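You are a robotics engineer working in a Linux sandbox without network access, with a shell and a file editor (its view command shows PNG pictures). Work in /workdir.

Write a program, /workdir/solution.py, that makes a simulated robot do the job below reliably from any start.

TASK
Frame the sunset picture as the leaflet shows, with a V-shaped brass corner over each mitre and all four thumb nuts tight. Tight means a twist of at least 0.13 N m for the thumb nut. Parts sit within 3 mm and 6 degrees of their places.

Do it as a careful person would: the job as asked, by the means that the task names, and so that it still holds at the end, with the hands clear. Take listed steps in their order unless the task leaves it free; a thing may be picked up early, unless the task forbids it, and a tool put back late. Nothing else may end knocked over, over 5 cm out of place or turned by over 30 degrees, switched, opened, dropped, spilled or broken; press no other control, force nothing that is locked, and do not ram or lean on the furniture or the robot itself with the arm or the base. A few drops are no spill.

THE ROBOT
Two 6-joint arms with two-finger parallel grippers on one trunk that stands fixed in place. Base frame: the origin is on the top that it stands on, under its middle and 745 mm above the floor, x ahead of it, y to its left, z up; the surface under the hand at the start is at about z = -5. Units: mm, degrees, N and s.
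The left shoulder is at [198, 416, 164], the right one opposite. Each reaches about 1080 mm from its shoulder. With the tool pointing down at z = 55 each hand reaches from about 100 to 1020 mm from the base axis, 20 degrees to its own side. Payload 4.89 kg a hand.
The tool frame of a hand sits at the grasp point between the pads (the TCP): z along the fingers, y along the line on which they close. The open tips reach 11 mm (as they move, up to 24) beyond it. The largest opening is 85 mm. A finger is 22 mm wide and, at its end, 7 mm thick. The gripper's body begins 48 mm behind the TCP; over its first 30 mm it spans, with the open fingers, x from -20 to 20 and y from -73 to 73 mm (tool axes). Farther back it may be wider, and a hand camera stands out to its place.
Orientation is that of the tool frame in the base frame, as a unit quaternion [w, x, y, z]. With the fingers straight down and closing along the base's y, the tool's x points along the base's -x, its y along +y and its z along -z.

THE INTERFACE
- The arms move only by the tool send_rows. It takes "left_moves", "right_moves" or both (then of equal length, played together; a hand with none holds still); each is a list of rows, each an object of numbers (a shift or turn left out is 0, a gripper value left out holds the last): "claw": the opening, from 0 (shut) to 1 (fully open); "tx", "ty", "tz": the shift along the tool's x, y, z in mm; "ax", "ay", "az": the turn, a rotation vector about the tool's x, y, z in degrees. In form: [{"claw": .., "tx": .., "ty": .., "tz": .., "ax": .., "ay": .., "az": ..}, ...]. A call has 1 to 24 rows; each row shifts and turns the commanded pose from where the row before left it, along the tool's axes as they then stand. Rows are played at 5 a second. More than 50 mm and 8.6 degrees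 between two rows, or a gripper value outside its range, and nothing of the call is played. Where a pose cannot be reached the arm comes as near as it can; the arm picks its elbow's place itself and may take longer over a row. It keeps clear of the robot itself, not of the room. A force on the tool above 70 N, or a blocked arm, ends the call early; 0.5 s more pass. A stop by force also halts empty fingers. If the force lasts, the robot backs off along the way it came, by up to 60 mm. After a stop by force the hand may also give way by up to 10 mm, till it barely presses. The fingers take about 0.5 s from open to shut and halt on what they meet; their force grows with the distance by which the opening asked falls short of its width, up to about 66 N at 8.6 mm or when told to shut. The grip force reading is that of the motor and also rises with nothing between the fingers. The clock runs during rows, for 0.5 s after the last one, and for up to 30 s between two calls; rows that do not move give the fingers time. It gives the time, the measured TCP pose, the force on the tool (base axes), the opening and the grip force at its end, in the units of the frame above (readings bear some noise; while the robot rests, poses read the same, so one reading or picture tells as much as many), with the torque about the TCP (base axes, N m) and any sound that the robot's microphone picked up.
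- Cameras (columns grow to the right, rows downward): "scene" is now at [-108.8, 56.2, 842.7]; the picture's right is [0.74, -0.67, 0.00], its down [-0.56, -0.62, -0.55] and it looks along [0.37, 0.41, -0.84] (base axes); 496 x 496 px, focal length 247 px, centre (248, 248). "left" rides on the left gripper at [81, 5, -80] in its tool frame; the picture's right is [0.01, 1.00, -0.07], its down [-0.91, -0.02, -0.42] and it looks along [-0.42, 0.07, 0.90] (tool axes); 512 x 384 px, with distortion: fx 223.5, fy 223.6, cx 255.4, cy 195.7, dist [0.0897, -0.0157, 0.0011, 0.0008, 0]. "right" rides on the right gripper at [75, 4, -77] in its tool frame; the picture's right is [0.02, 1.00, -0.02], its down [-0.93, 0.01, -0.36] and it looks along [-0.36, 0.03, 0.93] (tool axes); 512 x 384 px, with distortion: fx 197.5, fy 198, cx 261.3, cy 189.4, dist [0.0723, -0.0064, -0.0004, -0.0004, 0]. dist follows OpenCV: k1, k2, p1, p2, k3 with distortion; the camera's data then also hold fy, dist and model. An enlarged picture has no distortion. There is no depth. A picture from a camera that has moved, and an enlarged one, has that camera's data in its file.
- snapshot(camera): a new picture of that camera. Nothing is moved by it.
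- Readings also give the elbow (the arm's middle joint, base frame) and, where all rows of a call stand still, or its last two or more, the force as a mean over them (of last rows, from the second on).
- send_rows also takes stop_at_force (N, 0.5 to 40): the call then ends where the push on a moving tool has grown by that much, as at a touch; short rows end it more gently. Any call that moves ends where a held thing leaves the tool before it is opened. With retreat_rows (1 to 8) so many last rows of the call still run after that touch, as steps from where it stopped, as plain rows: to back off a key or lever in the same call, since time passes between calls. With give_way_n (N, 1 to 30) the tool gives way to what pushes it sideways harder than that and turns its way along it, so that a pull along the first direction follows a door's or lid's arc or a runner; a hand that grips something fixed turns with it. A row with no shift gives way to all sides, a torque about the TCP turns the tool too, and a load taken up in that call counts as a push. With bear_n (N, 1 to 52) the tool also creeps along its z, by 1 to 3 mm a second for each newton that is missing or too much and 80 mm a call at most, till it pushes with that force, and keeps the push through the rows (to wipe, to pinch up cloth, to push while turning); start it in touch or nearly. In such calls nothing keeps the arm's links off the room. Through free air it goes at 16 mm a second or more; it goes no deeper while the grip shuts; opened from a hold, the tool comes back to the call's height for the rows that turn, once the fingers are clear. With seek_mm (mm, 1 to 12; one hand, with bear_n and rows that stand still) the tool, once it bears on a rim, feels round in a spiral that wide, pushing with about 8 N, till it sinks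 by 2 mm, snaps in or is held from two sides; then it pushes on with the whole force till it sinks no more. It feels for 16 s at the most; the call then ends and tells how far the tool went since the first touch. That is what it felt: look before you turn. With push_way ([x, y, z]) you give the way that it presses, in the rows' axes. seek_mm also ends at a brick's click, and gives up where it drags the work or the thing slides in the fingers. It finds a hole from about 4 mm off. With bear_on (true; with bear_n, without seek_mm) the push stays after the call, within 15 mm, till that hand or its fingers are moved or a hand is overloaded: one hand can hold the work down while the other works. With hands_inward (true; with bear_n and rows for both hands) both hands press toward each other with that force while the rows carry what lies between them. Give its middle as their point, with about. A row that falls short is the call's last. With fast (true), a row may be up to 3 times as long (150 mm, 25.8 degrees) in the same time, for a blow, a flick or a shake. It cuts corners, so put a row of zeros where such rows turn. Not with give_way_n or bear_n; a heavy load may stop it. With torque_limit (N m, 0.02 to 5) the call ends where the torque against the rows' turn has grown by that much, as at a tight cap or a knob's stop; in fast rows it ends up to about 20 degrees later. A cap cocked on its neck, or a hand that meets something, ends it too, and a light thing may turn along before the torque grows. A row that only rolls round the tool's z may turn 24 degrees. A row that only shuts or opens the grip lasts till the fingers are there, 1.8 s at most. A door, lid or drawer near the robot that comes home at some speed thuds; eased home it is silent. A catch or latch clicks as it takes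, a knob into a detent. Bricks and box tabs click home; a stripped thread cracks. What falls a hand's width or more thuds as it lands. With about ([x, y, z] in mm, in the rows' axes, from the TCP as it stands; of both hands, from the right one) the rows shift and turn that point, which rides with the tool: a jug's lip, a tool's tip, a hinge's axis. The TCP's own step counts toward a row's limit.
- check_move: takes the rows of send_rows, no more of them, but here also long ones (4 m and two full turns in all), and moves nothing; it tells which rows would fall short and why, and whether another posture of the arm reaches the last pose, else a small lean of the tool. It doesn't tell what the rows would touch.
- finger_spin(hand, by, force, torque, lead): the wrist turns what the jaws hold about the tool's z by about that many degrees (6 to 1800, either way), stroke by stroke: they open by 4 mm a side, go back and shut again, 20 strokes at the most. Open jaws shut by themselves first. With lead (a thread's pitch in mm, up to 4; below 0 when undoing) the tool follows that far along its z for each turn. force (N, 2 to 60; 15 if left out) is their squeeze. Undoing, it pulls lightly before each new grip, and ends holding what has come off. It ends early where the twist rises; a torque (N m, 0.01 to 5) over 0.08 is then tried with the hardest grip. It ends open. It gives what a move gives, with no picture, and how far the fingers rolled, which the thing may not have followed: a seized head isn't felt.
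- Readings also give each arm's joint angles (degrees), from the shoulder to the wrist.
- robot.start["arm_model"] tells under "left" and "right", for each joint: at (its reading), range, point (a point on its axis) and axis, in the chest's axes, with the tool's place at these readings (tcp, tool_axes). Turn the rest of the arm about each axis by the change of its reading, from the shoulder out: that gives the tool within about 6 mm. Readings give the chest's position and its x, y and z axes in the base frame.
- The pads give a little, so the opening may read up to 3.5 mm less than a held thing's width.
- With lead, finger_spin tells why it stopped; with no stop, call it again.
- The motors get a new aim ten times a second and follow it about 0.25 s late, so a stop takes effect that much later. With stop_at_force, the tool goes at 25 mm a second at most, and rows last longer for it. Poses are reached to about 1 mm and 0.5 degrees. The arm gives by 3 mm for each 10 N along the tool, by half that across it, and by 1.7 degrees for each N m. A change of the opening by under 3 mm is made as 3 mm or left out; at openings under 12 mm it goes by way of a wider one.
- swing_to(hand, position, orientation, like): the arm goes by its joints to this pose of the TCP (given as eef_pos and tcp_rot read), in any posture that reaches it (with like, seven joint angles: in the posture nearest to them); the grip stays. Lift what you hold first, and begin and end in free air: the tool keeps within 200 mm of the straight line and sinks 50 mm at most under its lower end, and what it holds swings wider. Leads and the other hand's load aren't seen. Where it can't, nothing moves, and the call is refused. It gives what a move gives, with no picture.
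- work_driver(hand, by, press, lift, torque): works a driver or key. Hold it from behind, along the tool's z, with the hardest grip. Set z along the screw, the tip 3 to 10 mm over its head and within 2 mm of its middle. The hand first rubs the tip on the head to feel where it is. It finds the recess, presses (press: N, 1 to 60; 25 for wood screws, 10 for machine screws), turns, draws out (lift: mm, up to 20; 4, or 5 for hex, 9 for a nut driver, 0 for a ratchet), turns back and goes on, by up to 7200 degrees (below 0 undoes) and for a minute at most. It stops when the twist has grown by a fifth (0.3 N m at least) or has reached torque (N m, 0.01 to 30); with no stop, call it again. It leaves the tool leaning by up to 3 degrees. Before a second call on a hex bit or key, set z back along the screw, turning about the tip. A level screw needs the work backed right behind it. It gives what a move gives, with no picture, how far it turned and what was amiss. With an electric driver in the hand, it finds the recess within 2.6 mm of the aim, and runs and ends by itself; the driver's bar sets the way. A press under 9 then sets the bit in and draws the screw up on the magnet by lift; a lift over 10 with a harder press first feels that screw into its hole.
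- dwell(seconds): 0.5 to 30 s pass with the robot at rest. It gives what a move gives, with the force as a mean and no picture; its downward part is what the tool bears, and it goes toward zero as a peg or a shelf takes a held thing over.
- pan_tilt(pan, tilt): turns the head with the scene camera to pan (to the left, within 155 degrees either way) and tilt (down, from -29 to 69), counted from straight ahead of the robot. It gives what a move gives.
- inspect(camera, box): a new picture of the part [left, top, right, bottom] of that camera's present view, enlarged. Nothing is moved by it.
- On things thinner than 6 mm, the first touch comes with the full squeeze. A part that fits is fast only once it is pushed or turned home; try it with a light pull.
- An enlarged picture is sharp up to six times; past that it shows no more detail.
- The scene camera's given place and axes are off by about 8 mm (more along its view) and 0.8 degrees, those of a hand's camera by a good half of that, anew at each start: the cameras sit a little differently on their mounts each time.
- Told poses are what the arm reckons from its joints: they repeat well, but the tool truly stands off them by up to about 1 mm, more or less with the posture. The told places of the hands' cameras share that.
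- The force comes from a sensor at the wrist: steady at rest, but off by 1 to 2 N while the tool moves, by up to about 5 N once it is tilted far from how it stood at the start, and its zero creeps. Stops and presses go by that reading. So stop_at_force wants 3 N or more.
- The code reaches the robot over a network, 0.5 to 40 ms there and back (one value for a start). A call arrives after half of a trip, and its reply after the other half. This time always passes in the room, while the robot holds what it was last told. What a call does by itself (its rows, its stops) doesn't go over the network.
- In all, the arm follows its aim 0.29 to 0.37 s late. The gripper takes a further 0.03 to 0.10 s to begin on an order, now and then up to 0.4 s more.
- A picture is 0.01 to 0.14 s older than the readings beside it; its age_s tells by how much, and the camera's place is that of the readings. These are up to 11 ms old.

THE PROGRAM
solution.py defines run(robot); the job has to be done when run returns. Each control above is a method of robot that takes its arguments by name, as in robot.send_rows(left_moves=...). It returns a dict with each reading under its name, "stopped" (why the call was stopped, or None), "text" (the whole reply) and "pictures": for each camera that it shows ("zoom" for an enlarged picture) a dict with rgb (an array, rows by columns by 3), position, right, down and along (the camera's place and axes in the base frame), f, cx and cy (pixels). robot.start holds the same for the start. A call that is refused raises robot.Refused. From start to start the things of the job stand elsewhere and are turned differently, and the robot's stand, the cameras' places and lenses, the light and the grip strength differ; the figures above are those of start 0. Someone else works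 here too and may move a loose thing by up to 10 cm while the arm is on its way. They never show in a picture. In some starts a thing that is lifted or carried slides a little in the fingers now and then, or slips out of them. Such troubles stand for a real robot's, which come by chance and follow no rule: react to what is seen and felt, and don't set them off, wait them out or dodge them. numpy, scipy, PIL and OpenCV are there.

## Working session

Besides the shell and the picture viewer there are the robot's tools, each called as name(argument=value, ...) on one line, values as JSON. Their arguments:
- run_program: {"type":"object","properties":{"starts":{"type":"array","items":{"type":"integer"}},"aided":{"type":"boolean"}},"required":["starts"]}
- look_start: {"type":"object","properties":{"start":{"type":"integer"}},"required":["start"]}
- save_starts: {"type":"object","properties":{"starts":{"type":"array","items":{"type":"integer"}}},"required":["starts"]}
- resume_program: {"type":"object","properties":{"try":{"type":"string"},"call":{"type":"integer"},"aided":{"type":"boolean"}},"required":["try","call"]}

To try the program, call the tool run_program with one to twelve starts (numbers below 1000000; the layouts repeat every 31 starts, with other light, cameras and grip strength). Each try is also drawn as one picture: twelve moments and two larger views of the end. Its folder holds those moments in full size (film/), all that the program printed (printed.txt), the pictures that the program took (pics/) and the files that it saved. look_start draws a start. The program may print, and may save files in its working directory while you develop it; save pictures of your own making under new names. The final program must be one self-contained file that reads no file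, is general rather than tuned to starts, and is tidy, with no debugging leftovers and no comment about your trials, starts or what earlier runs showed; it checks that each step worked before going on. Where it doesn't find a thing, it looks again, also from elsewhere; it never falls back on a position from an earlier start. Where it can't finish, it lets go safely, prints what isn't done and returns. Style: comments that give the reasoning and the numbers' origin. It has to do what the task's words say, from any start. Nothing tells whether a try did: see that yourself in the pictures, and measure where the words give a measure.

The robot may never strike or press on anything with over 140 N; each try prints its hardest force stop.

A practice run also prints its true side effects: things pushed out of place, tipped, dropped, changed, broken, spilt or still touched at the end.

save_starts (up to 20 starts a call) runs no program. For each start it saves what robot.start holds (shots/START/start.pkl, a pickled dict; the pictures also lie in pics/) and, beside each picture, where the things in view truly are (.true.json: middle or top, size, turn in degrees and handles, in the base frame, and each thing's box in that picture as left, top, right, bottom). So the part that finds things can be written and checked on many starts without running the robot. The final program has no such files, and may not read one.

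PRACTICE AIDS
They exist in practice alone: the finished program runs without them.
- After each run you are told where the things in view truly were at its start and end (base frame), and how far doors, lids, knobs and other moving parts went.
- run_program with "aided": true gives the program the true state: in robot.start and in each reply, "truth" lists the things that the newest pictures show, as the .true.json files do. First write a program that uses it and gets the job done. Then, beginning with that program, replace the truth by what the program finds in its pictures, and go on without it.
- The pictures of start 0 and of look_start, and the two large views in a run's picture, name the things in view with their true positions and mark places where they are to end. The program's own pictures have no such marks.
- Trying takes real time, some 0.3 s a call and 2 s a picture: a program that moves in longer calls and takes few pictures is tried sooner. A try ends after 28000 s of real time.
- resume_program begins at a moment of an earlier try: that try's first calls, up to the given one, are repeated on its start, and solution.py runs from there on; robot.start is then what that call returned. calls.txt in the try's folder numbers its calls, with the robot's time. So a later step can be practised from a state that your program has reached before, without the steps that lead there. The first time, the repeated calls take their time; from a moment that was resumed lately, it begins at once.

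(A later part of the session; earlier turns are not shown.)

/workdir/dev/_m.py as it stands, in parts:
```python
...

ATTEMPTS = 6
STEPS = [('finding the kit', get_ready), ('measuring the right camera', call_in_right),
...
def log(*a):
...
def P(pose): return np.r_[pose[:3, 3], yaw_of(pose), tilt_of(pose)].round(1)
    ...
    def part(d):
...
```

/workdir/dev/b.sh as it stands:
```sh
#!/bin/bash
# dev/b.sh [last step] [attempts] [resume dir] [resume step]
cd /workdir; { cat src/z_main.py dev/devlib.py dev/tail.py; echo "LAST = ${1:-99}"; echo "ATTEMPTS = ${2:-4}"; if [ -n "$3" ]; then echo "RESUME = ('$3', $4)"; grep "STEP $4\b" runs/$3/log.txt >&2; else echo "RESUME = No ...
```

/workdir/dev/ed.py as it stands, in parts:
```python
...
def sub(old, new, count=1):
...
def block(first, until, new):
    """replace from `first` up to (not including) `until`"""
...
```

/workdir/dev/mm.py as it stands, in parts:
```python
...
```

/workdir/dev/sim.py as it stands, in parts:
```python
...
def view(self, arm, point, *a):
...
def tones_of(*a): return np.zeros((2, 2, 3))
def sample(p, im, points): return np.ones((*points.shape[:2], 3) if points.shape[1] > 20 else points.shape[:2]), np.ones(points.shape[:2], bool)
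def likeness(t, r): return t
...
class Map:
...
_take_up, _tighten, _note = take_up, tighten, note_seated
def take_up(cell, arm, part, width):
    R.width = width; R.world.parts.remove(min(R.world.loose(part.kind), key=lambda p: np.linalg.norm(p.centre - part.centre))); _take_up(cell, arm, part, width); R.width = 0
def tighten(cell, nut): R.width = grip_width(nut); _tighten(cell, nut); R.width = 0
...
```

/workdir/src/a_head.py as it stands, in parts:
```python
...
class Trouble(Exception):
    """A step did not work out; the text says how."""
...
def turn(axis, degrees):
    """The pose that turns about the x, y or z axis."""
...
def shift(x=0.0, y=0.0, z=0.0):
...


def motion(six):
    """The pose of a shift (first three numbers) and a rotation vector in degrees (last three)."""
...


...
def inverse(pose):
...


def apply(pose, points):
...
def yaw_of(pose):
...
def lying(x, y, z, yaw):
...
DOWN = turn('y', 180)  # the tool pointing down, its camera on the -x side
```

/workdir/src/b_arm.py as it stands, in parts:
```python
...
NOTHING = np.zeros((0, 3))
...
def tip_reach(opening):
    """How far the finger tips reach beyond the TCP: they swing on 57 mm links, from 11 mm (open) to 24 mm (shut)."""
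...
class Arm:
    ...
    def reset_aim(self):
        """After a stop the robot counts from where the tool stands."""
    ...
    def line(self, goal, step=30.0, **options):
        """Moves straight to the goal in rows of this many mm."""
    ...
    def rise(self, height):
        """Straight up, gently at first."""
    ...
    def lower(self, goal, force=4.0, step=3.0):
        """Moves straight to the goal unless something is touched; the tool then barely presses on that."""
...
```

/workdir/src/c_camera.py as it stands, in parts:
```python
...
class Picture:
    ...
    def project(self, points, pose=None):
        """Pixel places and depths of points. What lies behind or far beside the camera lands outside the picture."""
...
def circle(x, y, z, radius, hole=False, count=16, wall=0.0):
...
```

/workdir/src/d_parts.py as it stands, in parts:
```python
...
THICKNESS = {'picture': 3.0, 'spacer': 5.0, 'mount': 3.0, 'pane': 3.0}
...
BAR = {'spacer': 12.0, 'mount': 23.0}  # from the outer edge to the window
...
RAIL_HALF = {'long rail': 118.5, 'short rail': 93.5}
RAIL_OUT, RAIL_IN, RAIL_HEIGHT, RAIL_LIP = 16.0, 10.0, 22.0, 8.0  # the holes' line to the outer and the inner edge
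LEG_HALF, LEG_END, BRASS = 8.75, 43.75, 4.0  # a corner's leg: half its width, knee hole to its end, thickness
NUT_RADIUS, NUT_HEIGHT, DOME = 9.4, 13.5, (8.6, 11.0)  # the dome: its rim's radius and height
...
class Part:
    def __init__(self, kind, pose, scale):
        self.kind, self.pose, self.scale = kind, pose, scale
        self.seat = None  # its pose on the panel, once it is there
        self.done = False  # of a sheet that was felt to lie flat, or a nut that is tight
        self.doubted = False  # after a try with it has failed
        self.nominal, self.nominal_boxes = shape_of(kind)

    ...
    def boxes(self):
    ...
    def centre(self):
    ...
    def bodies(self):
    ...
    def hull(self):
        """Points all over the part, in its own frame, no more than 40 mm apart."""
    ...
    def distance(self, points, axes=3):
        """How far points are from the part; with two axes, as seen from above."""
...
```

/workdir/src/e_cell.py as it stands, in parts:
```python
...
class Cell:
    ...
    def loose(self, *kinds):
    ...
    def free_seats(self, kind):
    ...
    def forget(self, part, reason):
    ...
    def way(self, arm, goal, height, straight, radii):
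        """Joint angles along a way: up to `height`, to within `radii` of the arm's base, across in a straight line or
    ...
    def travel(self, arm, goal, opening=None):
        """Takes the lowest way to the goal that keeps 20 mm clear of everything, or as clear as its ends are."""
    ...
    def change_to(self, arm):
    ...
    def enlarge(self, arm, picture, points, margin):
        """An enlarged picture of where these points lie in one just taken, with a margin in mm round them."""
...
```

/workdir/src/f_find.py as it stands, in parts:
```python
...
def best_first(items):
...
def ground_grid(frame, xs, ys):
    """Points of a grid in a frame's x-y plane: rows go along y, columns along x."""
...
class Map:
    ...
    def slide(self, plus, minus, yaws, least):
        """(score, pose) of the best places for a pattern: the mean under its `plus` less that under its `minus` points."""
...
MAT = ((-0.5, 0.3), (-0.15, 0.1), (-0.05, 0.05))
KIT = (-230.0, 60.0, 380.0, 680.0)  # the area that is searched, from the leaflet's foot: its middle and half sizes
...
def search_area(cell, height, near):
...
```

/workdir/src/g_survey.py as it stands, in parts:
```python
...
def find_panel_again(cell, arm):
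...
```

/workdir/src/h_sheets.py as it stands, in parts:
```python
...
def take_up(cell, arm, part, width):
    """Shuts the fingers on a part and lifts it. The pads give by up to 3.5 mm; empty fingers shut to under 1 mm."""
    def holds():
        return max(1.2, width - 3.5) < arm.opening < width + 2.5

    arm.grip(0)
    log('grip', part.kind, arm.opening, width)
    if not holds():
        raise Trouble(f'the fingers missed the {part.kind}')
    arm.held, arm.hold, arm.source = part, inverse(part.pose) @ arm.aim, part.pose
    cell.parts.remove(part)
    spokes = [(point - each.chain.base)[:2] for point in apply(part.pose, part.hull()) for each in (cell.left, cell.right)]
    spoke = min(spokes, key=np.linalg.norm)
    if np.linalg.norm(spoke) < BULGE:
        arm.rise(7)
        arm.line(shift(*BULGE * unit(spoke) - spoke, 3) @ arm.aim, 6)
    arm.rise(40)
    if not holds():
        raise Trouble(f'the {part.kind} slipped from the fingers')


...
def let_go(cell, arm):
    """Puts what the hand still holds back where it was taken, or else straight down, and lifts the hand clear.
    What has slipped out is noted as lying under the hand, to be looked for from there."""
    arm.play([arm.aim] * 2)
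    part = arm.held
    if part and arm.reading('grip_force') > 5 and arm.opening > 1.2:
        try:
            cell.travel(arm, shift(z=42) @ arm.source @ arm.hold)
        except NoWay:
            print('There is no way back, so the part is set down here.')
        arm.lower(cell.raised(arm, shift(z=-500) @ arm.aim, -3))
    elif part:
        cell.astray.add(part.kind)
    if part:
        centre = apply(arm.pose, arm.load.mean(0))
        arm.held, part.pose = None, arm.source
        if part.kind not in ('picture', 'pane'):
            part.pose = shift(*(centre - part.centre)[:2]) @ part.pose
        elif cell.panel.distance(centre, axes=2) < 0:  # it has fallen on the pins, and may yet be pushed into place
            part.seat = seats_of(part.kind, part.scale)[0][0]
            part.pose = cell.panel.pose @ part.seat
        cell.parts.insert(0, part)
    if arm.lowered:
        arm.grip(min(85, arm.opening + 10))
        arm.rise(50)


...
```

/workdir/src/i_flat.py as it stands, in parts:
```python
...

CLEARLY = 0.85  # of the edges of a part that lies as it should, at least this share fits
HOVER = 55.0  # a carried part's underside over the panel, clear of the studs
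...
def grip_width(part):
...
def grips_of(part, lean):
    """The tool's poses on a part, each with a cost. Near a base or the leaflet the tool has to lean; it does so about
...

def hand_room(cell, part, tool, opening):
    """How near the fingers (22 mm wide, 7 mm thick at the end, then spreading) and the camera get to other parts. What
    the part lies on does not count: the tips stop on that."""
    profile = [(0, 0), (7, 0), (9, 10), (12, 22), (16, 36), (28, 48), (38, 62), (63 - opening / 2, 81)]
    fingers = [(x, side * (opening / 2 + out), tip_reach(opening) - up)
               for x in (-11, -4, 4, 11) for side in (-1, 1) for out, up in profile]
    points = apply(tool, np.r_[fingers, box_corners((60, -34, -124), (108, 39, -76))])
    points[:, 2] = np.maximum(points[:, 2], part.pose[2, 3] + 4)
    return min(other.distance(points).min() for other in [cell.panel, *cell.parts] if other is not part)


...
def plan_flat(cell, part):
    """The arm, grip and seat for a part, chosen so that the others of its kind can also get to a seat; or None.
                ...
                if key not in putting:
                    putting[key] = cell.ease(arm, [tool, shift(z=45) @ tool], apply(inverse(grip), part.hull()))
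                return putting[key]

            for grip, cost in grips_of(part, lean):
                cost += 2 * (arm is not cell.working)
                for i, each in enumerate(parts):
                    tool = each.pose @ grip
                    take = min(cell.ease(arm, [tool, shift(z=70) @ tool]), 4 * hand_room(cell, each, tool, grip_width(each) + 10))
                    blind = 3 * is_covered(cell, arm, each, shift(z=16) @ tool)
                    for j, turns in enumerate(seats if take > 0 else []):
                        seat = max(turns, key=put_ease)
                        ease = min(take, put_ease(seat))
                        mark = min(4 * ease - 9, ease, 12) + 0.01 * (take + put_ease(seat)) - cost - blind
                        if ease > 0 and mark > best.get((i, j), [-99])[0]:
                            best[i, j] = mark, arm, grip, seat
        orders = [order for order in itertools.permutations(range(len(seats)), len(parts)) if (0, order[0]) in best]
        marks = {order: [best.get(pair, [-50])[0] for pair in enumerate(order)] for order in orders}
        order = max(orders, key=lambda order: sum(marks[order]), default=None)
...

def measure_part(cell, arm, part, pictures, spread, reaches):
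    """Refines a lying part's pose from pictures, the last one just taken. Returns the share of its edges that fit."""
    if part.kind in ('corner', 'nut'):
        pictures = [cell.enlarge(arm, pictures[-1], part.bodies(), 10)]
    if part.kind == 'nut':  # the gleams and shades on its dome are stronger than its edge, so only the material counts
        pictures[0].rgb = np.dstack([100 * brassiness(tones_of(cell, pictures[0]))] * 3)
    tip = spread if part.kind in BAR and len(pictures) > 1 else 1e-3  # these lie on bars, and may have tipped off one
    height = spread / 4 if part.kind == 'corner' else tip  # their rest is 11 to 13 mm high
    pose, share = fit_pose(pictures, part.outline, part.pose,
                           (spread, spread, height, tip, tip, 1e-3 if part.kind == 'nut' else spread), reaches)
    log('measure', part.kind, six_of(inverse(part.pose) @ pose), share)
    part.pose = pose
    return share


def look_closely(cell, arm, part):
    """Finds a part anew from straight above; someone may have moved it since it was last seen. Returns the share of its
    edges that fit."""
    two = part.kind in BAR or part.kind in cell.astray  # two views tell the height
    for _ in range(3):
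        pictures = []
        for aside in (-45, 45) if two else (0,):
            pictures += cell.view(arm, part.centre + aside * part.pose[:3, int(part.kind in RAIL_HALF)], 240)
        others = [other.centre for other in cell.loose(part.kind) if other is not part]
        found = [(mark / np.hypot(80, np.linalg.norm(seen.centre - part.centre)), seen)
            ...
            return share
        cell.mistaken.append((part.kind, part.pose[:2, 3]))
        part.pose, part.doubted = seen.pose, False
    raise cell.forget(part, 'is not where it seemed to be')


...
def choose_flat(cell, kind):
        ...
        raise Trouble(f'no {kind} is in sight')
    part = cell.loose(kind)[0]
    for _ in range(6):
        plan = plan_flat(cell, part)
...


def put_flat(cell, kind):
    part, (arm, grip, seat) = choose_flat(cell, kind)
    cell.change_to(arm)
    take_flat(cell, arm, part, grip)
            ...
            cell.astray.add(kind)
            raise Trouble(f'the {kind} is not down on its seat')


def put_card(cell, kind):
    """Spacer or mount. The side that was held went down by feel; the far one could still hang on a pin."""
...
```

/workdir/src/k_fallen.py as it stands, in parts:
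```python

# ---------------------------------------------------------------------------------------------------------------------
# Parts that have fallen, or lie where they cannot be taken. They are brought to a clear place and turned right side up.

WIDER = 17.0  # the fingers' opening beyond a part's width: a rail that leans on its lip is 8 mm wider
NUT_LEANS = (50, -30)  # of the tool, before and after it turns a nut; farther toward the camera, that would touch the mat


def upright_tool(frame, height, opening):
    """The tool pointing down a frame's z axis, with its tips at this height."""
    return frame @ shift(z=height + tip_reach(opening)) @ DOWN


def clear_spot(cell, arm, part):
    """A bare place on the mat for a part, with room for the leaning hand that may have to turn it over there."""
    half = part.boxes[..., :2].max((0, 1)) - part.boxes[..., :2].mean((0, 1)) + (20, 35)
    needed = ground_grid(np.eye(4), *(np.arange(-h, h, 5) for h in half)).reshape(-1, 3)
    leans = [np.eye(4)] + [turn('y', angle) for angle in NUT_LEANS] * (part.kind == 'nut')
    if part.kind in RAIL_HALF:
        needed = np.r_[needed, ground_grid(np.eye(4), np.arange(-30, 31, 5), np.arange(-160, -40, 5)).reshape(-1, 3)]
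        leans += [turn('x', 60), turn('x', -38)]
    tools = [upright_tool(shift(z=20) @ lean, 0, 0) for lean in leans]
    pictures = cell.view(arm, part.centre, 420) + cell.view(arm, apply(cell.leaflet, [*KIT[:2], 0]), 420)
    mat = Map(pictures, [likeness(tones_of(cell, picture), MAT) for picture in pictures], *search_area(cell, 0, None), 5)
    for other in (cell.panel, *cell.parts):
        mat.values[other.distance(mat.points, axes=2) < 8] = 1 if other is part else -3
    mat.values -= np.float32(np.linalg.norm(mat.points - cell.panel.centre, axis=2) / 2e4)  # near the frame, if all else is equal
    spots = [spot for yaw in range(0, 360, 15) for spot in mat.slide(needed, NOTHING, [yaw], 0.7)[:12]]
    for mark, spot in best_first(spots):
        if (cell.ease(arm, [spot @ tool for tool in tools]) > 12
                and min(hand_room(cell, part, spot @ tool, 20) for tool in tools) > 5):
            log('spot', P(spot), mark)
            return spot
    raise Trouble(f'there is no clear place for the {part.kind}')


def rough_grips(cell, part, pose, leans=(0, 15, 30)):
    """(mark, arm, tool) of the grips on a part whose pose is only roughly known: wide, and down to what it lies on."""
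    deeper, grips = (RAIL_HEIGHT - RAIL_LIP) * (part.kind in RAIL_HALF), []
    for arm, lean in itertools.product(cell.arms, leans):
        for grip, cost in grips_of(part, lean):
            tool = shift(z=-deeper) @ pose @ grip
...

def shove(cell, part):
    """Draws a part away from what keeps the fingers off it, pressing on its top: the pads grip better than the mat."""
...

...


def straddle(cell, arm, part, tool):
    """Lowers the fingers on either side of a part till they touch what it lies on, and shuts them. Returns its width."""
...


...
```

```bash
cd /workdir && cat > /tmp/e2.py <<'E'
exec(open('/workdir/dev/ed.py').read())
old = open('/workdir/src/k_fallen.py').read()
shove = old[old.index('def shove'):old.index('def straddle')]
open('/workdir/src/k_fallen.py', 'w').write('''
# ---------------------------------------------------------------------------------------------------------------------
# Parts that have fallen, or lie where they cannot be taken, are brought to a clear place and turned right side up.

LEANING, ON_SIDE, OVERTURNED, ON_BACK = 49, 90, 180, 270  # rolls about x; a rail leans on its lip or lies on its back
LEANING_WIDTH = 33.7  # of the rail's 26 x 22 mm section at that roll
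NUT_LEANS = (50, -30)  # of the tool, before and after it turns a nut; any farther, the camera would touch the mat


def upright_tool(frame, height, opening):
    """The tool pointing down a frame's z axis, with its tips at this height."""
    return frame @ shift(z=height + tip_reach(opening)) @ DOWN


def nut_tool(height, lean):
    """The tool's pose for turning a nut of this height. The pads take it with their lower corner, to clear the mat."""
    return upright_tool(lying(0, 0, height / 2, -90) @ turn('y', lean) @ shift(x=-4), -3, 2 * NUT_RADIUS)


def clear_spot(cell, arm, part, grip):
    """A bare place on the mat for a part, with room for the leaning hand that may have to turn it over there."""
    half = part.boxes[..., :2].max((0, 1)) - part.boxes[..., :2].mean((0, 1)) + (20, 35)
    needed, tools = ground_grid(np.eye(4), *(np.arange(-h, h, 5) for h in half)).reshape(-1, 3), [grip]
    if part.kind in RAIL_HALF:
        needed = np.r_[needed, ground_grid(np.eye(4), np.arange(-30, 31, 5), np.arange(-160, -40, 5)).reshape(-1, 3)]
        tools += [upright_tool(shift(z=20) @ turn('x', 60), 0, 0)]
    elif part.kind == 'nut':
        tools += [nut_tool(NUT_HEIGHT, lean) for lean in NUT_LEANS]
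    pictures = cell.view(arm, part.centre, 420) + cell.view(arm, apply(cell.leaflet, [*KIT[:2], 0]), 420)
    mat = Map(pictures, [likeness(tones_of(cell, picture), MAT) for picture in pictures], *search_area(cell, 0, None), 5)
    mat.values[part.distance(mat.points, axes=2) < 8] = 0.8
    for other in {cell.panel, *cell.parts} - {part}:
        mat.values[other.distance(mat.points, axes=2) < 8] = -3
    mat.values -= np.float32(np.linalg.norm(mat.points - cell.panel.centre, axis=2) / 2e4)  # best near the frame
    spots = [spot for yaw in range(0, 360, 15) for spot in mat.slide(needed, NOTHING, [yaw], 0.7)[:12]]
    for mark, spot in best_first(spots):
        if (cell.ease(arm, [spot @ tool for tool in tools]) > 12
                and min(hand_room(cell, part, spot @ tool, 30, cell.table) for tool in tools) > 5):
            log('spot', P(spot), mark)
            return spot
    raise Trouble(f'there is no clear place for the {part.kind}')


def rough_grips(cell, part):
    """(mark, arm, grip, opening) for a part whose pose is only roughly known: wide, and down to what it lies on. A
    leaning rail is 8 mm wider than a standing one, and may be seen 7 mm off."""
    places, spare, grips = [np.eye(4)], (18, 10), []
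    if part.kind in RAIL_HALF:
        places, spare = [shift(x * RAIL_HALF[part.kind], 0, -14 * part.scale) for x in (0, -0.4, 0.4)], (28, 16)
    for arm, lean, place in itertools.product(cell.arms, (0, 15, 30), places):
        for grip, _ in grips_of(part, lean):
            tool = part.pose @ place @ grip
            ease = cell.ease(arm, [tool, shift(z=60) @ tool])
            cost = max(12 - ease, 0) + lean / 3 + abs((place @ grip)[0, 3]) / 10 + 2 * (arm is not cell.working)
            for more in spare * (ease > 0):
                room = hand_room(cell, part, tool, grip_width(part) + more)
                grips.append((min(room, 4) + (more - spare[0] - cost) / 10, arm, place @ grip, grip_width(part) + more))
    return best_first(grips)


''' + shove + '''def straddle(cell, arm, tool, opening, width, deeper):
    """Lowers the fingers on either side of a part, so much deeper than this pose unless they touch what it lies on. They
    then back off by what they will advance in shutting."""
    cell.travel(arm, shift(z=50) @ tool, opening)
    if arm.lower(shift(z=-deeper) @ tool, force=3, step=4):
        arm.line(shift(z=0.7 + tip_reach(width) - tip_reach(opening)) @ arm.aim)


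def set_down(cell, arm, part, pose):
    """Lowers the held part through this pose till it touches, and draws the opened fingers off it."""
    cell.travel(arm, shift(z=25) @ pose @ arm.hold)
    arm.lower(shift(z=-80) @ arm.aim, force=3)
    arm.held, part.pose = None, lying(*pose[:2, 3], cell.table, yaw_of(pose))
    cell.parts.insert(0, part)
    arm.grip(max(arm.opening + 4, 13))
    arm.grip(arm.opening + 4)
    arm.line(arm.aim @ shift(z=-30), 5)
    arm.rise(40)


def fetch(cell, part):
    """Brings a part to a clear place on the mat, or first draws it clear of what is in the fingers' way."""
    grips = rough_grips(cell, part)
    log('fetch', part.kind, grips and grips[0][0])
    if not grips or grips[0][0] < -3 or part.kind in BAR:
        return shove(cell, part)
    _, arm, grip, opening = grips[0]
    spot = clear_spot(cell, arm, part, grip)
    straddle(cell, arm, part.pose @ grip, opening, grip_width(part), 22)  # its height is known to about 17 mm
    arm.grip(0)
    log('straddle', part.kind, arm.opening / part.scale, apply(arm.pose, [0, 0, tip_reach(arm.opening)])[2] - cell.table)
    if not 0.65 < arm.opening / grip_width(part) < 1.4:
        raise Trouble(f'the fingers missed the fallen {part.kind}')
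    part.pose = lying(*part.pose[:2, 3], cell.table, yaw_of(part.pose))  # it is carried as if it hung that low
    take_up(cell, arm, part, arm.opening)
    cell.spot = spot
    set_down(cell, arm, part, spot)


def solids_of(part):
    """Convex bodies (their corner points) that make up a nut, or a rail's foot and top."""
    if part.kind == 'nut':
        rings = ((0, NUT_RADIUS - 0.4), DOME[::-1], (NUT_HEIGHT - 0.3, 3))
        return [part.scale * np.concatenate([circle(0, 0, z, radius, count=20).points for z, radius in rings])]
    return [part.scale * np.array([(end * (RAIL_HALF[part.kind] - RAIL_OUT + y), y, z)
                                   for end in (-1, 1) for y in (inner, RAIL_OUT) for z in (low, RAIL_HEIGHT)])
            for inner, low in ((RAIL_OUT - RAIL_FOOT, 0), (-RAIL_IN, RAIL_HEIGHT - RAIL_LIP))]


def resting(part, roll):
    """The pose of a part that is rolled about its x axis, from the point of the table under its middle."""
    _, y, z = apply(turn('x', roll), np.concatenate(solids_of(part))).T
    return shift(0, -(y.min() + y.max()) / 2, -z.min()) @ turn('x', roll)


def how_it_lies(cell, arm, part):
    """(roll, place) at which a rail or a nut best covers what is not mat in pictures from two sides."""
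    pictures, nut, solids = [], part.kind == 'nut', solids_of(part)
    for yaw in yaw_of(part.pose) + np.array([90, -90]):
        seen = (cell.view(arm, part.centre, 220, [(yaw, 40), (yaw + 180, -10), (yaw, 28), (yaw + 180, 2)])
                or cell.view(arm, part.centre, 220))
        pictures += [cell.enlarge(arm, picture, part.bodies(), 20) for picture in seen]
    images = [(0.5 - likeness(tones_of(cell, picture), MAT)) * picture.clear for picture in pictures]

    def cover(pose):
        masks = [np.zeros(image.shape, np.uint8) for image in images]
        for (picture, mask), solid in itertools.product(zip(pictures, masks), solids):
            cv2.fillConvexPoly(mask, cv2.convexHull(np.int32(8 * picture.project(apply(pose, solid))[0])), 1, shift=3)
        return sum(image[mask > 0].sum() for image, mask in zip(images, masks))

    fits = []
    for roll, yaw in ([(0, 0)] + [(ON_SIDE, yaw) for yaw in range(0, 360, 45)] if nut
                      else itertools.product((0, LEANING, OVERTURNED, ON_BACK), (0, 180))):
        place, rest = lying(*part.centre[:2], cell.table, yaw_of(cell.spot if nut else part.pose) + yaw), resting(part, roll)
        for step in np.kron([[3], [1], [0.3]], np.diag([1, 1, 0, 0, 0, 4 if nut else 0.5])[[1, 0, 5]]):
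            poses = [place @ motion(k * step) for k in range(-3, 4)]
            mark, place = best_first((cover(pose @ rest), pose) for pose in poses)[0]
        fits.append((mark, roll, place))
    log('lies', [(roll, round(yaw_of(place)), round(float(mark))) for mark, roll, place in best_first(fits)[:3]])
    _, roll, place = best_first(fits)[0]
    if nut and not roll:
        part.pose = place = lying(*place[:3, 3], yaw_of(cell.spot))
        roll = OVERTURNED * any(shows_bore(picture, part) for picture in pictures)
    return roll, place


def turning_moves(cell, part, roll):
    """The width by which a part at this roll is taken, and the ways (tool from its place, its new pose) to turn it on."""
    s = part.scale
    if part.kind == 'nut':  # nearly a quarter turn; it tips the rest of the way
        tool = nut_tool((2 * NUT_RADIUS if roll == ON_SIDE else NUT_HEIGHT) * s, NUT_LEANS[0])
        return 2 * NUT_RADIUS * s, [(tool, cell.spot @ resting(part, roll + NUT_LEANS[1] - NUT_LEANS[0]))]
    if roll == LEANING:
        # Held by its two outermost edges and turned upright, it has a finger 9 mm under its foot. So it is stood on the
        # pane, its middle 11 mm from a free edge and the finger outside the panel. It stands from -2 to 7 degrees.
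        seats = [turns[0] for kind in RAIL_HALF for turns in cell.free_seats(kind)]
        return LEANING_WIDTH * s, [
            (upright_tool(lying(end * 52 * s, 0, 0, flip), 1, LEANING_WIDTH * s),
             cell.panel.pose @ seat @ lying(0, -14 * s, (RAIL_HEIGHT - RAIL_LIP) * s, 90 * end) @ turn('x', 2))
            for seat in seats for end in (-1, 1) for flip in (0, 180)]
    # Held by the flange that stands up, it is set on its edge, 7 degrees past its balance, and falls on from there.
    aside, width, tipped = (7, RAIL_LIP, 329) if roll == ON_BACK else (-7, RAIL_FOOT, 236)
    return width * s, [(upright_tool(lying(0, aside * s, 0, flip), 16 * s, width), cell.spot @ resting(part, tipped))
                       for flip in (0, 180)]


def set_right(cell, part):
    """True if a part lies right side up on the clear place. If not, it is brought one step nearer to that."""
    if cell.spot is None or np.linalg.norm((part.pose - cell.spot)[:2, 3]) > 50:
        fetch(cell, part)
        return False
    if part.kind == 'corner':  # its two faces are alike
        return True
    roll, place = how_it_lies(cell, cell.working, part)
    part.pose = place @ resting(part, 0)
    if not roll:
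        return True
    if roll == LEANING:
        find_panel_again(cell, cell.working)
    (width, moves), options = turning_moves(cell, part, roll), []
    for arm, (tool, pose) in itertools.product(cell.arms, moves):
        grip = inverse(resting(part, roll)) @ tool
        ease = min(min(cell.ease(arm, [end, shift(z=50) @ end], apply(inverse(grip), part.hull())),
                       4 * hand_room(cell, part, end, width + 8, cell.table)) for end in (place @ tool, pose @ grip))
        options.append((min(ease, 12), arm, tool, grip, pose))
    ease, arm, tool, grip, pose = best_first(options)[0]
    log('turn', roll, arm.name, ease)
    if ease > 0:
        cell.change_to(arm)
        straddle(cell, arm, place @ tool, width + 12, width, 4 * (roll == LEANING))
        take_up(cell, arm, part, width, place @ resting(part, roll))
        set_down(cell, arm, part, pose)
    else:
        fetch(cell, part)
    return False
''')
sub('''def take_up(cell, arm, part, width):
    """Shuts the fingers on a part and lifts it. The pads give by up to 3.5 mm; empty fingers shut to under 1 mm."""''',
'''def take_up(cell, arm, part, width, pose):
    """Shuts the fingers on a part at this pose and lifts it. The pads give by up to 3.5 mm; empty ones shut to 1 mm."""''')
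sub("part, inverse(part.pose) @ arm.aim, part.pose\n", "part, inverse(pose) @ arm.aim, pose\n")
sub("for point in apply(part.pose, part.hull()) for each", "for point in apply(pose, part.hull()) for each")
sub("    take_up(cell, arm, part, width)\n    arm.hold = grip", "    take_up(cell, arm, part, width, part.pose)\n    arm.hold = grip")
sub('''    part.pose = lying(*part.pose[:2, 3], cell.table, yaw_of(part.pose))  # it is carried as if it hung that low
    take_up(cell, arm, part, arm.opening)
''', '''    lowest = lying(*part.pose[:2, 3], cell.table, yaw_of(part.pose))  # it is carried as if it had reached to the table
    take_up(cell, arm, part, arm.opening, lowest)
''')
sub('''        arm.held, part.pose = None, arm.source
        if part.kind not in ('picture', 'pane'):''', '''        arm.held, part.pose = None, arm.source
        if part.kind not in THICKNESS:
            part.pose = lying(*part.pose[:3, 3], yaw_of(arm.pose @ inverse(arm.hold)))
        if part.kind not in ('picture', 'pane'):''')
sub('''def hand_room(cell, part, tool, opening):''', '''def hand_room(cell, part, tool, opening, floor):''')
sub('''What
    the part lies on does not count: the tips stop on that."""''', '''The
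    floor on which the part lies does not count: the tips stop on that."""''')
sub("np.maximum(points[:, 2], part.pose[2, 3] + 4)", "np.maximum(points[:, 2], floor + 4)")
sub('''                    take = min(cell.ease(arm, [tool, shift(z=70) @ tool]), 4 * hand_room(cell, each, tool, grip_width(each) + 10))
''', '''                    take = min(cell.ease(arm, [tool, shift(z=70) @ tool]),
                               4 * hand_room(cell, each, tool, grip_width(each) + 10, each.pose[2, 3]))
''')
sub("hand_room(cell, part, tool, grip_width(part) + more)", "hand_room(cell, part, tool, grip_width(part) + more, part.pose[2, 3])")
sub("        self.doubted = False  # after a try with it has failed\n", "")
sub('''        cell.mistaken.append((part.kind, part.pose[:2, 3]))
        part.pose, part.doubted = seen.pose, False
''', '''        cell.mistaken += [(part.kind, part.pose[:2, 3])] * (part.kind not in cell.astray)
        part.pose = seen.pose
''')
sub("RAIL_OUT, RAIL_IN, RAIL_HEIGHT, RAIL_LIP = 16.0, 10.0, 22.0, 8.0  # the holes' line to the outer and the inner edge\n",
    "RAIL_OUT, RAIL_IN = 16.0, 10.0  # from the holes' line to the outer and the inner edge\nRAIL_HEIGHT, RAIL_LIP, RAIL_FOOT = 22.0, 8.0, 12.0  # its section is an L: the thickness of its lip and of its foot\n")
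sub("CLEARLY = 0.85  # of the edges of a part that lies as it should, at least this share fits", "CLEARLY = 0.77  # of the edges of a part that lies as it should, at least this share fits; of a fallen one, less")
sub('''def measure_part(cell''', '''def shows_bore(picture, nut):
    """Whether a nut is upside down: the rim of its 6 mm bore is a step from light to dark, while a dome's middle gleams."""
    middles = ground_grid(nut.pose @ shift(z=NUT_HEIGHT * nut.scale), *[np.arange(-3, 3.1, 0.5)] * 2).reshape(-1, 1, 3)
    inner, outer = (sample(picture, np.log(picture.rgb.sum(2) + 30), middles + circle(0, 0, 0, radius, count=24).points)[0]
                    for radius in (2.4 * nut.scale, 4 * nut.scale))
    log('bore', np.percentile(outer - inner, 35, axis=1).max())
    return np.percentile(outer - inner, 35, axis=1).max() > 0.1


def measure_part(cell''')
sub('''    if part.kind == 'nut':  # the gleams''', '''    if part.kind == 'nut' and 'nut' in cell.astray and spread > 2 and shows_bore(pictures[0], part):
        return 0
    if part.kind == 'nut':  # the gleams''')
block("    part = cell.loose(kind)[0]\n    for _ in range(6):", "\n\ndef put_flat", '''    part, stray = cell.loose(kind)[0], kind in cell.astray - BAR.keys()
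    for looks in range(8):
        plan = plan_flat(cell, part)
        cell.change_to(plan[0] if plan else min(cell.arms, key=lambda arm: abs(np.linalg.norm(part.centre - arm.chain.base) - 450)))
        share = look_closely(cell, cell.working, part)
        if share < 0.5 and not stray:
            raise cell.forget(part, 'is not where it seemed to be')
        doubted = stray and (share < CLEARLY or cell.attempt % 4 == 3 and not looks)  # or it keeps failing as it lies
        if not doubted or set_right(cell, part):
            plan = plan_flat(cell, part)
            if plan:
                return part, plan
            fetch(cell, part)
    raise cell.forget(part, 'cannot be brought to lie as it should')
''')
sub('''            raise Trouble(f'the {kind} is not down on its seat')
''', '''            raise Trouble(f'the {kind} is not down on its seat')
    cell.astray.discard(kind)
    cell.spot = None
''')
sub("ATTEMPTS = 6", "ATTEMPTS = 9")
E
python3 /tmp/e2.py; grep -n "take_up(\|hand_room(\|doubted" src/*.py | cut -c1-140; cat dev/tail.py | cut -c1-200; cat dev/bi.sh; cat dev/sim.py | cut -c1-200
```

```text
src/h_sheets.py:8:def take_up(cell, arm, part, width, pose):
src/h_sheets.py:315:        take_up(cell, arm, part, THICKNESS[kind] * part.scale)
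src/i_flat.py:41:def hand_room(cell, part, tool, opening, floor):
src/i_flat.py:81:                               4 * hand_room(cell, each, tool, grip_width(each) + 10, each.pose[2, 3]))
src/i_flat.py:171:    take_up(cell, arm, part, width, part.pose)
src/i_flat.py:302:        doubted = stray and (share < CLEARLY or cell.attempt % 4 == 3 and not looks)  # or it keeps failing as it lies
src/i_flat.py:303:        if not doubted or set_right(cell, part):
src/k_fallen.py:38:                and min(hand_room(cell, part, spot @ tool, 30, cell.table) for tool in tools) > 5):
src/k_fallen.py:56:                room = hand_room(cell, part, tool, grip_width(part) + more, part.pose[2, 3])
src/k_fallen.py:117:    take_up(cell, arm, part, arm.opening, lowest)
src/k_fallen.py:206:                       4 * hand_room(cell, part, end, width + 8, cell.table)) for end in (place @ tool, pose @ grip))
src/k_fallen.py:213:        take_up(cell, arm, part, width, place @ resting(part, roll))

def print(text):
    log(text)
    if not text.startswith('Done'): builtins.print(f'[{CALLS[0]}]', text[:150], flush=True)
def run(robot):
    global LOGFILE
    LOGFILE = True; index = -1
    try:
        if RESUME: cell = load(robot, f'/workdir/runs/{RESUME[0]}/state_{RESUME[1]}.pkl')
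        else: cell = Cell(robot); START[0] = dict(robot.start, pictures={k: dict(v, rgb=None) for k, v in robot.start['pictures'].items()})
        for index, step in list(enumerate(STEPS))[RESUME[1] if RESUME else 0:LAST]:
            save(cell, index); log('STEP', index, step[0])
            if not carry_out(cell, *step): print(f'NOT DONE from step {index}'); break
        else: save(cell, index + 1); log('STEP', index + 1)
        if cell.panel: cell.attempt = 0; cell.view(cell.working, cell.panel.pose[:3, 3], 230); log('final panel', P(cell.panel.pose), cell.scale)
        carry_out(cell, 'taking the hands clear', lambda cell: cell.park(cell.working))
    except Exception: builtins.print(traceback.format_exc()[-700:])
    builtins.print(f'end step {index} sim {NOW[0]:.0f} real {time.time() - T0:.0f} cpu {time.process_time():.0f}')
    dump()
#!/bin/bash
# dev/bi.sh "CHANCE dict" [last step] [seed]
cd /workdir; { cat src/z_main.py dev/devlib.py dev/tail.py dev/inject.py; echo "CHANCE = $1; LAST = ${2:-99}; SEED = ${3:-0}; GO_ON = (); ATTEMPTS = 5; RESUME = None"; } > dev/_m.py; ./build.sh dev/_m.py
# kinematic dry run of the whole job with perfect perception: python3 dev/sim.py layouts...
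exec(open('/workdir/dev/lay.py').read()); exec(open('/workdir/src/z_main.py').read())
ATTEMPTS = 2
class Fake:
    class Refused(Exception): pass
    def __init__(self, n):
        self.world = W = mk(n); self.start = dict(W.robot.start); self.n = n; self.width = 0; self.rows = 0; self.worst = {}; self.step = ''; self.strokes = 0; self.touch = False
        self.size = ([t['size'] for t in W.things if 'leaflet' in t['name']] or [[430, 196, 270]])[0]; W.leaflet_half = self.size[0] / 2
        self.q, self.aim = {}, {}
        for a in (W.left, W.right): self.aim[a.name] = a.pose; self.q[a.name] = a.chain.follow(a.pose, a.joints)
        self.open = dict(left=85, right=85)
    def note(self, key, v):
        if v < self.worst.get(key, (999,))[0]: self.worst[key] = (round(v), self.step)
    def send_rows(self, left_moves=None, right_moves=None, **kw):
        h = 'left' if left_moves else 'right'; W = self.world; a = getattr(W, h); b = W.other(a); c = a.chain; stopped = None
        theirs = b.chain.spheres(self.q[b.name])
        for row in left_moves or right_moves:
            self.rows += 1; self.aim[h] = self.aim[h] @ motion([row.get(k, 0) for k in ('tx', 'ty', 'tz', 'ax', 'ay', 'az')])
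            if 'claw' in row: self.open[h] = max(85 * row['claw'], self.width)
            q = c.follow(self.aim[h], self.q[h])
            if q is None or (q < c.range[:, 0]).any() or (q > c.range[:, 1]).any() or q[2] > 158.8 or q[1] < -58: self.aim[h] = c.forward(self.q[h]); stopped = f'limit {q}'; break
            self.q[h] = q; S = c.spheres(q)
            self.note('leaflet', np.min(W.leaflet_distance(S) - c.radii))
            for p in W.loose('picture', 'pane'): self.note('sheet', np.min((p.distance(S) - c.radii)[c.swings & (c.link < 5)]))
            self.note('arm', np.min(np.linalg.norm(S[:, None] - theirs, axis=2) - c.radii[:, None] - b.chain.radii))
        if 'torque_limit' in kw or 'stop_at_force' in kw and self.touch: stopped = 'asked'
        T = self.aim[h]; x, y, z, w = Rotation.from_matrix(T[:3, :3]).as_quat(); j = np.zeros(7); j[c.used] = self.q[h]
        return {'stopped': stopped, 'text': '', 'time': self.rows / 5, h + '_eef_pos': T[:3, 3], h + '_tcp_rot': [w, x, y, z], h + '_joint angles': j, h + '_opening': self.open[h], h + '_grip_force': 
    def snapshot(self, camera): return {'pictures': {camera: None}}
class Picture:
    def __init__(self, *a, **k): self.hidden = []; self.told = self.pose = np.eye(4); self.place = np.array([0, 5000 * (-1) ** FLIP, 0]); self.call = 0
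Cell.overview = Cell.look = lambda self, arm: Picture(); Cell.enlarge = lambda *a: Picture(); Cell.arm_bodies = lambda *a: []
_view = Cell.view
def view(self, arm, point, *a):
    r = _view(self, arm, point, *a)
    if not r: R.blind.append(R.step + arm.name[0])
    return r
Cell.view = view
def leaflet_places(cell, pictures): return [(1, R.world.leaflet.copy())]
def fit_leaflet(pictures, pose): return pose, R.world.leaflet_half, 1
def candidates(cell, pictures, kind, near=None, *a):
    if not pictures: return []
    if kind == 'panel': return [(1, (cell.panel or R.world.panel).pose)]
    if kind == 'rack': return [(1, R.rack)]
    return [(1, p.pose) for p in R.world.loose(kind)]
def picture_candidates(cell, pictures, near=None): return [(1, p.pose) for p in R.world.loose('picture')] if pictures else []
def fit_edges(pictures, at, start, *a, **k): n = np.array(start, float); n[10] = R.world.scale; return n, 1
def fit_pose(pictures, outline, pose, *a, **k): return pose, float(len(pictures) > 0)
def climb(p, o, pose, *a): return 1, pose
def feel(*a, f=feel): return 0 * f(*a)
def stand_on_panel(*a, f=stand_on_panel):
    R.touch = True; r = f(*a); R.touch = False; return r
def tones_of(*a): return np.zeros((2, 2, 3))
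def sample(p, im, points): return np.ones((*points.shape[:2], 3) if points.shape[1] > 20 else points.shape[:2]), np.ones(points.shape[:2], bool)
def likeness(t, r): return t
_lap = look_at_picture
def look_at_picture(cell, arm):
    p = _lap(cell, arm); cell.parts = [q for q in cell.parts if q.kind != 'pane'] + [Part('pane', R.world.loose('pane')[0].pose, cell.scale)]; return p
def foot_corner(*a): return None
def centre_on_stud(*a): pass
def twist(*a): return True
class Map:
    def __init__(self, pictures, images, frame, half, step):
        self.points = ground_grid(frame, *(np.arange(-h, h, step) for h in half)); d = [p.distance(self.points, axes=2) for p in R.world.parts]
        d += [box_distance(self.points[..., :2] - a.chain.base[:2], -100, 100) for a in (R.world.left, R.world.right)]
        d += [box_distance(apply(inverse(lying(*t['centre'], t['yaw'])), self.points)[..., :2], -np.array(t['size'][:2]) / 2, np.array(t['size'][:2]) / 2) for t in R.world.things if any(w in t['name']
        self.values = np.min(d, 0) > 0
_take_up, _tighten, _note = take_up, tighten, note_seated
def take_up(cell, arm, part, width):
    R.width = width; R.world.parts.remove(min(R.world.loose(part.kind), key=lambda p: np.linalg.norm(p.centre - part.centre))); _take_up(cell, arm, part, width); R.width = 0
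def tighten(cell, nut): R.width = grip_width(nut); _tighten(cell, nut); R.width = 0
def print(text):
    if 'Trouble' in text: R.troubles.append(R.step + text[text.index(':'):])
def dry(n, flip=0, last=99):
    global R, FLIP, cell
    FLIP = flip % 2; R = Fake(n); R.troubles, R.blind = [], []; t = time.time(); LOG.clear()
    a, b = R.world.loose('picture', 'pane'); R.rack = lying(*(a.centre + b.centre)[:2] / 2, R.world.table, yaw_of(a.pose))
    if flip // 2: a.kind, b.kind = b.kind, a.kind
    have = {k: len(R.world.loose(k)) for k in ORDER}; cell = Cell(R); missing = ''
    for i, step in enumerate(STEPS[:last]):
        R.step = str(i); k = step[2] if len(step) > 2 else 'nut' if 'nut' in step[0] else None
        if k and not R.world.loose(k): missing += k[0]; continue
        if not carry_out(cell, *step): R.troubles.append('FAILED'); break
    R.step = 'end'; carry_out(cell, 'x', lambda cell: cell.park(cell.working))
    plans = [l.split() for l in LOG if ' plan ' in l][1::2]
    builtins.print(n, f'{time.time() - t:.0f}s', R.rows // 5, *[f'{k}={v[0]}@{v[1]}' for k, v in R.worst.items()], ''.join(w[w.index('lean') - 1][0] + w[w.index('lean') + 1].strip('0')[:1] for w in pl
                   [l.split('plans ')[1][2:].split(',')[0] for l in LOG if 'plans ' in l], 'slide' * any('slid' in l for l in LOG), missing and 'missing ' + missing, R.blind or '', list(dict.fromkeys(
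if sys.argv[0].endswith('sim.py'):
    for n in sys.argv[1:]:
        try: dry(int(n) % 31, int(n) // 31)
        except Exception: builtins.print(n, traceback.format_exc()[-160:].replace("\n", " "))
```

```bash
cd /workdir && cat > /tmp/e3.py <<'E'
exec(open('/workdir/dev/ed.py').read())
sub("take_up(cell, arm, part, THICKNESS[kind] * part.scale)", "take_up(cell, arm, part, THICKNESS[kind] * part.scale, part.pose)")
sub('''        for index, step in list(''', '''        if RESUME and len(RESUME) > 2:
            kind, x, y, CALLS[0] = RESUME[2:]; cell.astray.add(kind); part = cell.loose(kind)[0]; part.pose = lying(x, y, cell.table, yaw_of(part.pose))
            for a in cell.left, cell.right: a.reset_aim()
            cell.working = max((cell.left, cell.right), key=lambda a: np.abs(a.joints - a.parking).max())
        for index, step in list(''')
E
python3 /tmp/e3.py
sed -i 's/def take_up(cell, arm, part, width):/def take_up(cell, arm, part, width, pose):/; s/_take_up(cell, arm, part, width)/_take_up(cell, arm, part, width, pose)/' dev/inject.py dev/sim.py
sed -i 's/ATTEMPTS = 5;/ATTEMPTS = 7;/' dev/bi.sh
dev/b.sh 8 3 037_start187 "7,'long rail',206,-30,271"; sed -n 270,272p runs/037_start187/calls.txt
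```

```text
2626 solution.py
270 478.6 s send_rows
271 479.6 s send_rows
272 486.3 s send_rows
```

resume_program(try="037_start187", call=271, aided=true)

```text
start 187: the program ran to its end; ended at 499 s after 12 calls; force stops 0; side effects: none; picture: runs/038_start187/film.png
truly, at the start (base frame, mm): frame back panel middle [220.0, 27.0, 18.0], turned -7.0 degrees; sunset picture middle [283.0, 461.0, 72.0], turned -175.0 degrees; black spacer middle [255.0, 288.0, 3.0], turned -83.0 degrees; cream window mount middle [444.0, 295.0, 7.0], turned -96.0 degrees; long frame rail middle [299.0, -293.0, 5.0], turned 3.0 degrees; short frame rail middle [366.0, -231.0, 5.0], turned 1.0 degrees; long frame rail middle [324.0, -187.0, 5.0], turned 5.0 degrees; short frame rail middle [378.0, -116.0, 5.0], turned 21.0 degrees; brass corner middle [287.0, -401.0, 9.0], turned -66.0 degrees; brass corner middle [361.0, -384.0, 9.0], turned 108.0 degrees; brass corner middle [434.0, -363.0, 9.0], turned 89.0 degrees; thumb nut middle [477.0, 47.0, 1.0], turned -77.0 degrees; thumb nut middle [388.0, 8.0, 1.0], turned 107.0 degrees; thumb nut middle [392.0, 95.0, 1.0], turned 150.0 degrees; thumb nut middle [472.0, 153.0, 1.0], turned 52.0 degrees; framing leaflet middle [634.0, 4.0, 122.0], turned -85.0 degrees
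truly, at the end (base frame, mm): frame back panel middle [220.0, 27.0, 18.0], turned -6.0 degrees; sunset picture middle [220.0, 28.0, 9.0], turned 175.0 degrees; cream window mount middle [220.0, 27.0, 16.0], turned -6.0 degrees; clear pane middle [220.0, 28.0, 19.0], turned 174.0 degrees; long frame rail middle [299.0, -293.0, 5.0], turned 3.0 degrees; short frame rail middle [366.0, -231.0, 5.0], turned 1.0 degrees; long frame rail middle [200.0, 8.0, 28.0], turned -7.0 degrees; short frame rail middle [378.0, -116.0, 5.0], turned 21.0 degrees; brass corner middle [212.0, -410.0, 9.0], turned 116.0 degrees; brass corner middle [287.0, -401.0, 9.0], turned -66.0 degrees; brass corner middle [361.0, -384.0, 9.0], turned 108.0 degrees; brass corner middle [434.0, -363.0, 9.0], turned 89.0 degrees; thumb nut middle [477.0, 47.0, 1.0], turned -77.0 degrees; thumb nut middle [388.0, 8.0, 1.0], turned 107.0 degrees; thumb nut middle [391.0, 96.0, 1.0], turned 149.0 degrees; corner rest middle [328.0, -390.0, 1.0], turned -78.0 degrees
t
    step(cell, *arguments)
    ~~~~^^^^^^^^^^^^^^^^^^
  File "solution.py", line 2102, in put_flat
    part, (arm, grip, seat) = choose_flat(cell, kind)
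                              ~~~~~~~~~~~^^^^^^^^^^^^
  File "solution.py", line 2093, in choose_flat
    if not doubted or set_right(cell, part):
                      ~~~~~~~~~^^^^^^^^^^^^
  File "solution.py", line 2463, in set_right
    fetch(cell, part)
    ~~~~~^^^^^^^^^^^^
  File "solution.py", line 2376, in fetch
    grips = rough_grips(cell, part)
  File "solution.py", line 2326, in rough_grips
    for more in spare * (ease > 0):
                ~~~~~~^~~~~~~~~~~~
TypeError: can't multiply sequence by non-int of type 'numpy.bool'

end step 7 sim 499 real 382 cpu 16
```

```bash
cd /workdir && cat > /tmp/e4.py <<'E'
exec(open('/workdir/dev/ed.py').read())
sub("for more in spare * (ease > 0):", "for more in spare if ease > 0 else ():")
E
grep -c "spare \* (ease > 0)" src/k_fallen.py && python3 /tmp/e4.py; grep -n "for more in" src/k_fallen.py; dev/b.sh 8 3 037_start187 "7,'long rail',206,-30,271"; ls runs | tail -2
```

```text
1
55:            for more in spare if ease > 0 else ():
2626 solution.py
037_start202
038_start187
```

resume_program(try="037_start187", call=271, aided=true)

```text
start 187: the program ran to its end; ended at 650 s after 95 calls; force stops 0; side effects: none; picture: runs/039_start187/film.png
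truly, at the start (base frame, mm): frame back panel middle [220.0, 27.0, 18.0], turned -7.0 degrees; sunset picture middle [283.0, 461.0, 72.0], turned -175.0 degrees; black spacer middle [255.0, 288.0, 3.0], turned -83.0 degrees; cream window mount middle [444.0, 295.0, 7.0], turned -96.0 degrees; long frame rail middle [299.0, -293.0, 5.0], turned 3.0 degrees; short frame rail middle [366.0, -231.0, 5.0], turned 1.0 degrees; long frame rail middle [324.0, -187.0, 5.0], turned 5.0 degrees; short frame rail middle [378.0, -116.0, 5.0], turned 21.0 degrees; brass corner middle [287.0, -401.0, 9.0], turned -66.0 degrees; brass corner middle [361.0, -384.0, 9.0], turned 108.0 degrees; brass corner middle [434.0, -363.0, 9.0], turned 89.0 degrees; thumb nut middle [477.0, 47.0, 1.0], turned -77.0 degrees; thumb nut middle [388.0, 8.0, 1.0], turned 107.0 degrees; thumb nut middle [392.0, 95.0, 1.0], turned 150.0 degrees; thumb nut middle [472.0, 153.0, 1.0], turned 52.0 degrees; framing leaflet middle [634.0, 4.0, 122.0], turned -85.0 degrees
truly, at the end (base frame, mm): frame back panel middle [220.0, 28.0, 18.0], turned -6.0 degrees; sunset picture middle [220.0, 28.0, 9.0], turned 175.0 degrees; cream window mount middle [221.0, 27.0, 16.0], turned -6.0 degrees; clear pane middle [220.0, 28.0, 19.0], turned 175.0 degrees; long frame rail middle [299.0, -293.0, 5.0], turned 3.0 degrees; short frame rail middle [366.0, -231.0, 5.0], turned 1.0 degrees; long frame rail middle [213.0, -49.0, 18.0], turned -6.0 degrees; short frame rail middle [378.0, -116.0, 5.0], turned 21.0 degrees; brass corner middle [212.0, -410.0, 9.0], turned 116.0 degrees; brass corner middle [287.0, -401.0, 9.0], turned -66.0 degrees; brass corner middle [361.0, -384.0, 9.0], turned 108.0 degrees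; brass corner middle [434.0, -363.0, 9.0], turned 89.0 degrees; thumb nut middle [477.0, 47.0, 1.0], turned -77.0 degrees; thumb nut middle [388.0, 8.0, 1.0], turned 107.0 degrees; thumb nut middle [391.0, 96.0, 1.0], turned 149.0 degrees
end step 7 sim 650 real 182 cpu 34
```

```bash
cd /workdir && grep -v seen runs/039_start187/log.txt | cut -c1-120; python3 dev/pp.py 039_start187 t long | cut -c1-90
```

```text
[271 0s] STEP 7 a long rail
[271 0s] plan long rail left lean 0 [-7.76 12.6 ]
[283 499s] measure long rail [ 0.56 -0.32 -0.   -0.    0.    1.67] 0.25
[283 499s] fetch long rail 4.0
[289 512s] spot [  79.1 -208.5   -4.6  140.1    0. ] 0.96
[293 523s] straddle long rail 33.76 26.45
[294 524s] grip long rail 32.0 32.0
[301 538s] plan long rail left lean 0 [12.6 12.6]
[307 546s] measure long rail [-2.12  0.37  0.    0.   -0.   -0.09] 0.37
[315 561s] lies [(49, 140, 15612), (180, -40, 14093), (49, -40, 13481)]
[318 566s] panel [ 0.31 -0.71  0.21] 0.99
[318 566s] turn 49 left 12
[322 578s] grip long rail 31.5 31.95
[329 593s] plan long rail left lean 30 [-9.84 12.6 ]
[335 599s] measure long rail [ 0.47  0.49 -0.    0.   -0.   -0.24] 0.88
[335 599s] plan long rail left lean 0 [12.6 12.6]
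[338 609s] measure long rail [-0.23  0.44  0.    0.   -0.    0.01] 0.95
[341 611s] measure long rail [-0.11 -0.04  0.    0.   -0.   -0.03] 1.0
[343 614s] grip long rail 24.8 24.65
[350 623s] panel [-0.41 -0.35 -0.01] 1.0
[351 625s] in hand [-0.06  0.16 -0.16  0.   -0.17 -0.18] 0.99
[355 632s] short 0.63 [-0.2  0.2 -0.5]
[360 639s] panel [ 0.25 -0.2   0.19] 0.99
[360 639s] seat long rail [0.   0.27 0.02] 0.83
[360 639s] Done: a long rail.
[360 639s] STEP 8
[363 641s] final panel [219.9  27.4   7.7 174.9   0. ] 0.95
[366 650s] Done: taking the hands clear.
274 [((200, 8, 28), -7, 49), ((299, -293, 5), 3, 0)]
304 [((75, -209, 2), -41, 49), ((299, -293, 5), 3, 0)]
332 [((217, -32, 31), 85, 0), ((299, -293, 5), 3, 0)]
347 [((200, -9, 70), -5, 0), ((299, -293, 5), 3, 0)]
350 [((212, -50, 70), -6, 0), ((299, -293, 5), 3, 0)]
360 [((213, -49, 18), -6, 0), ((299, -293, 5), 3, 0)]
```

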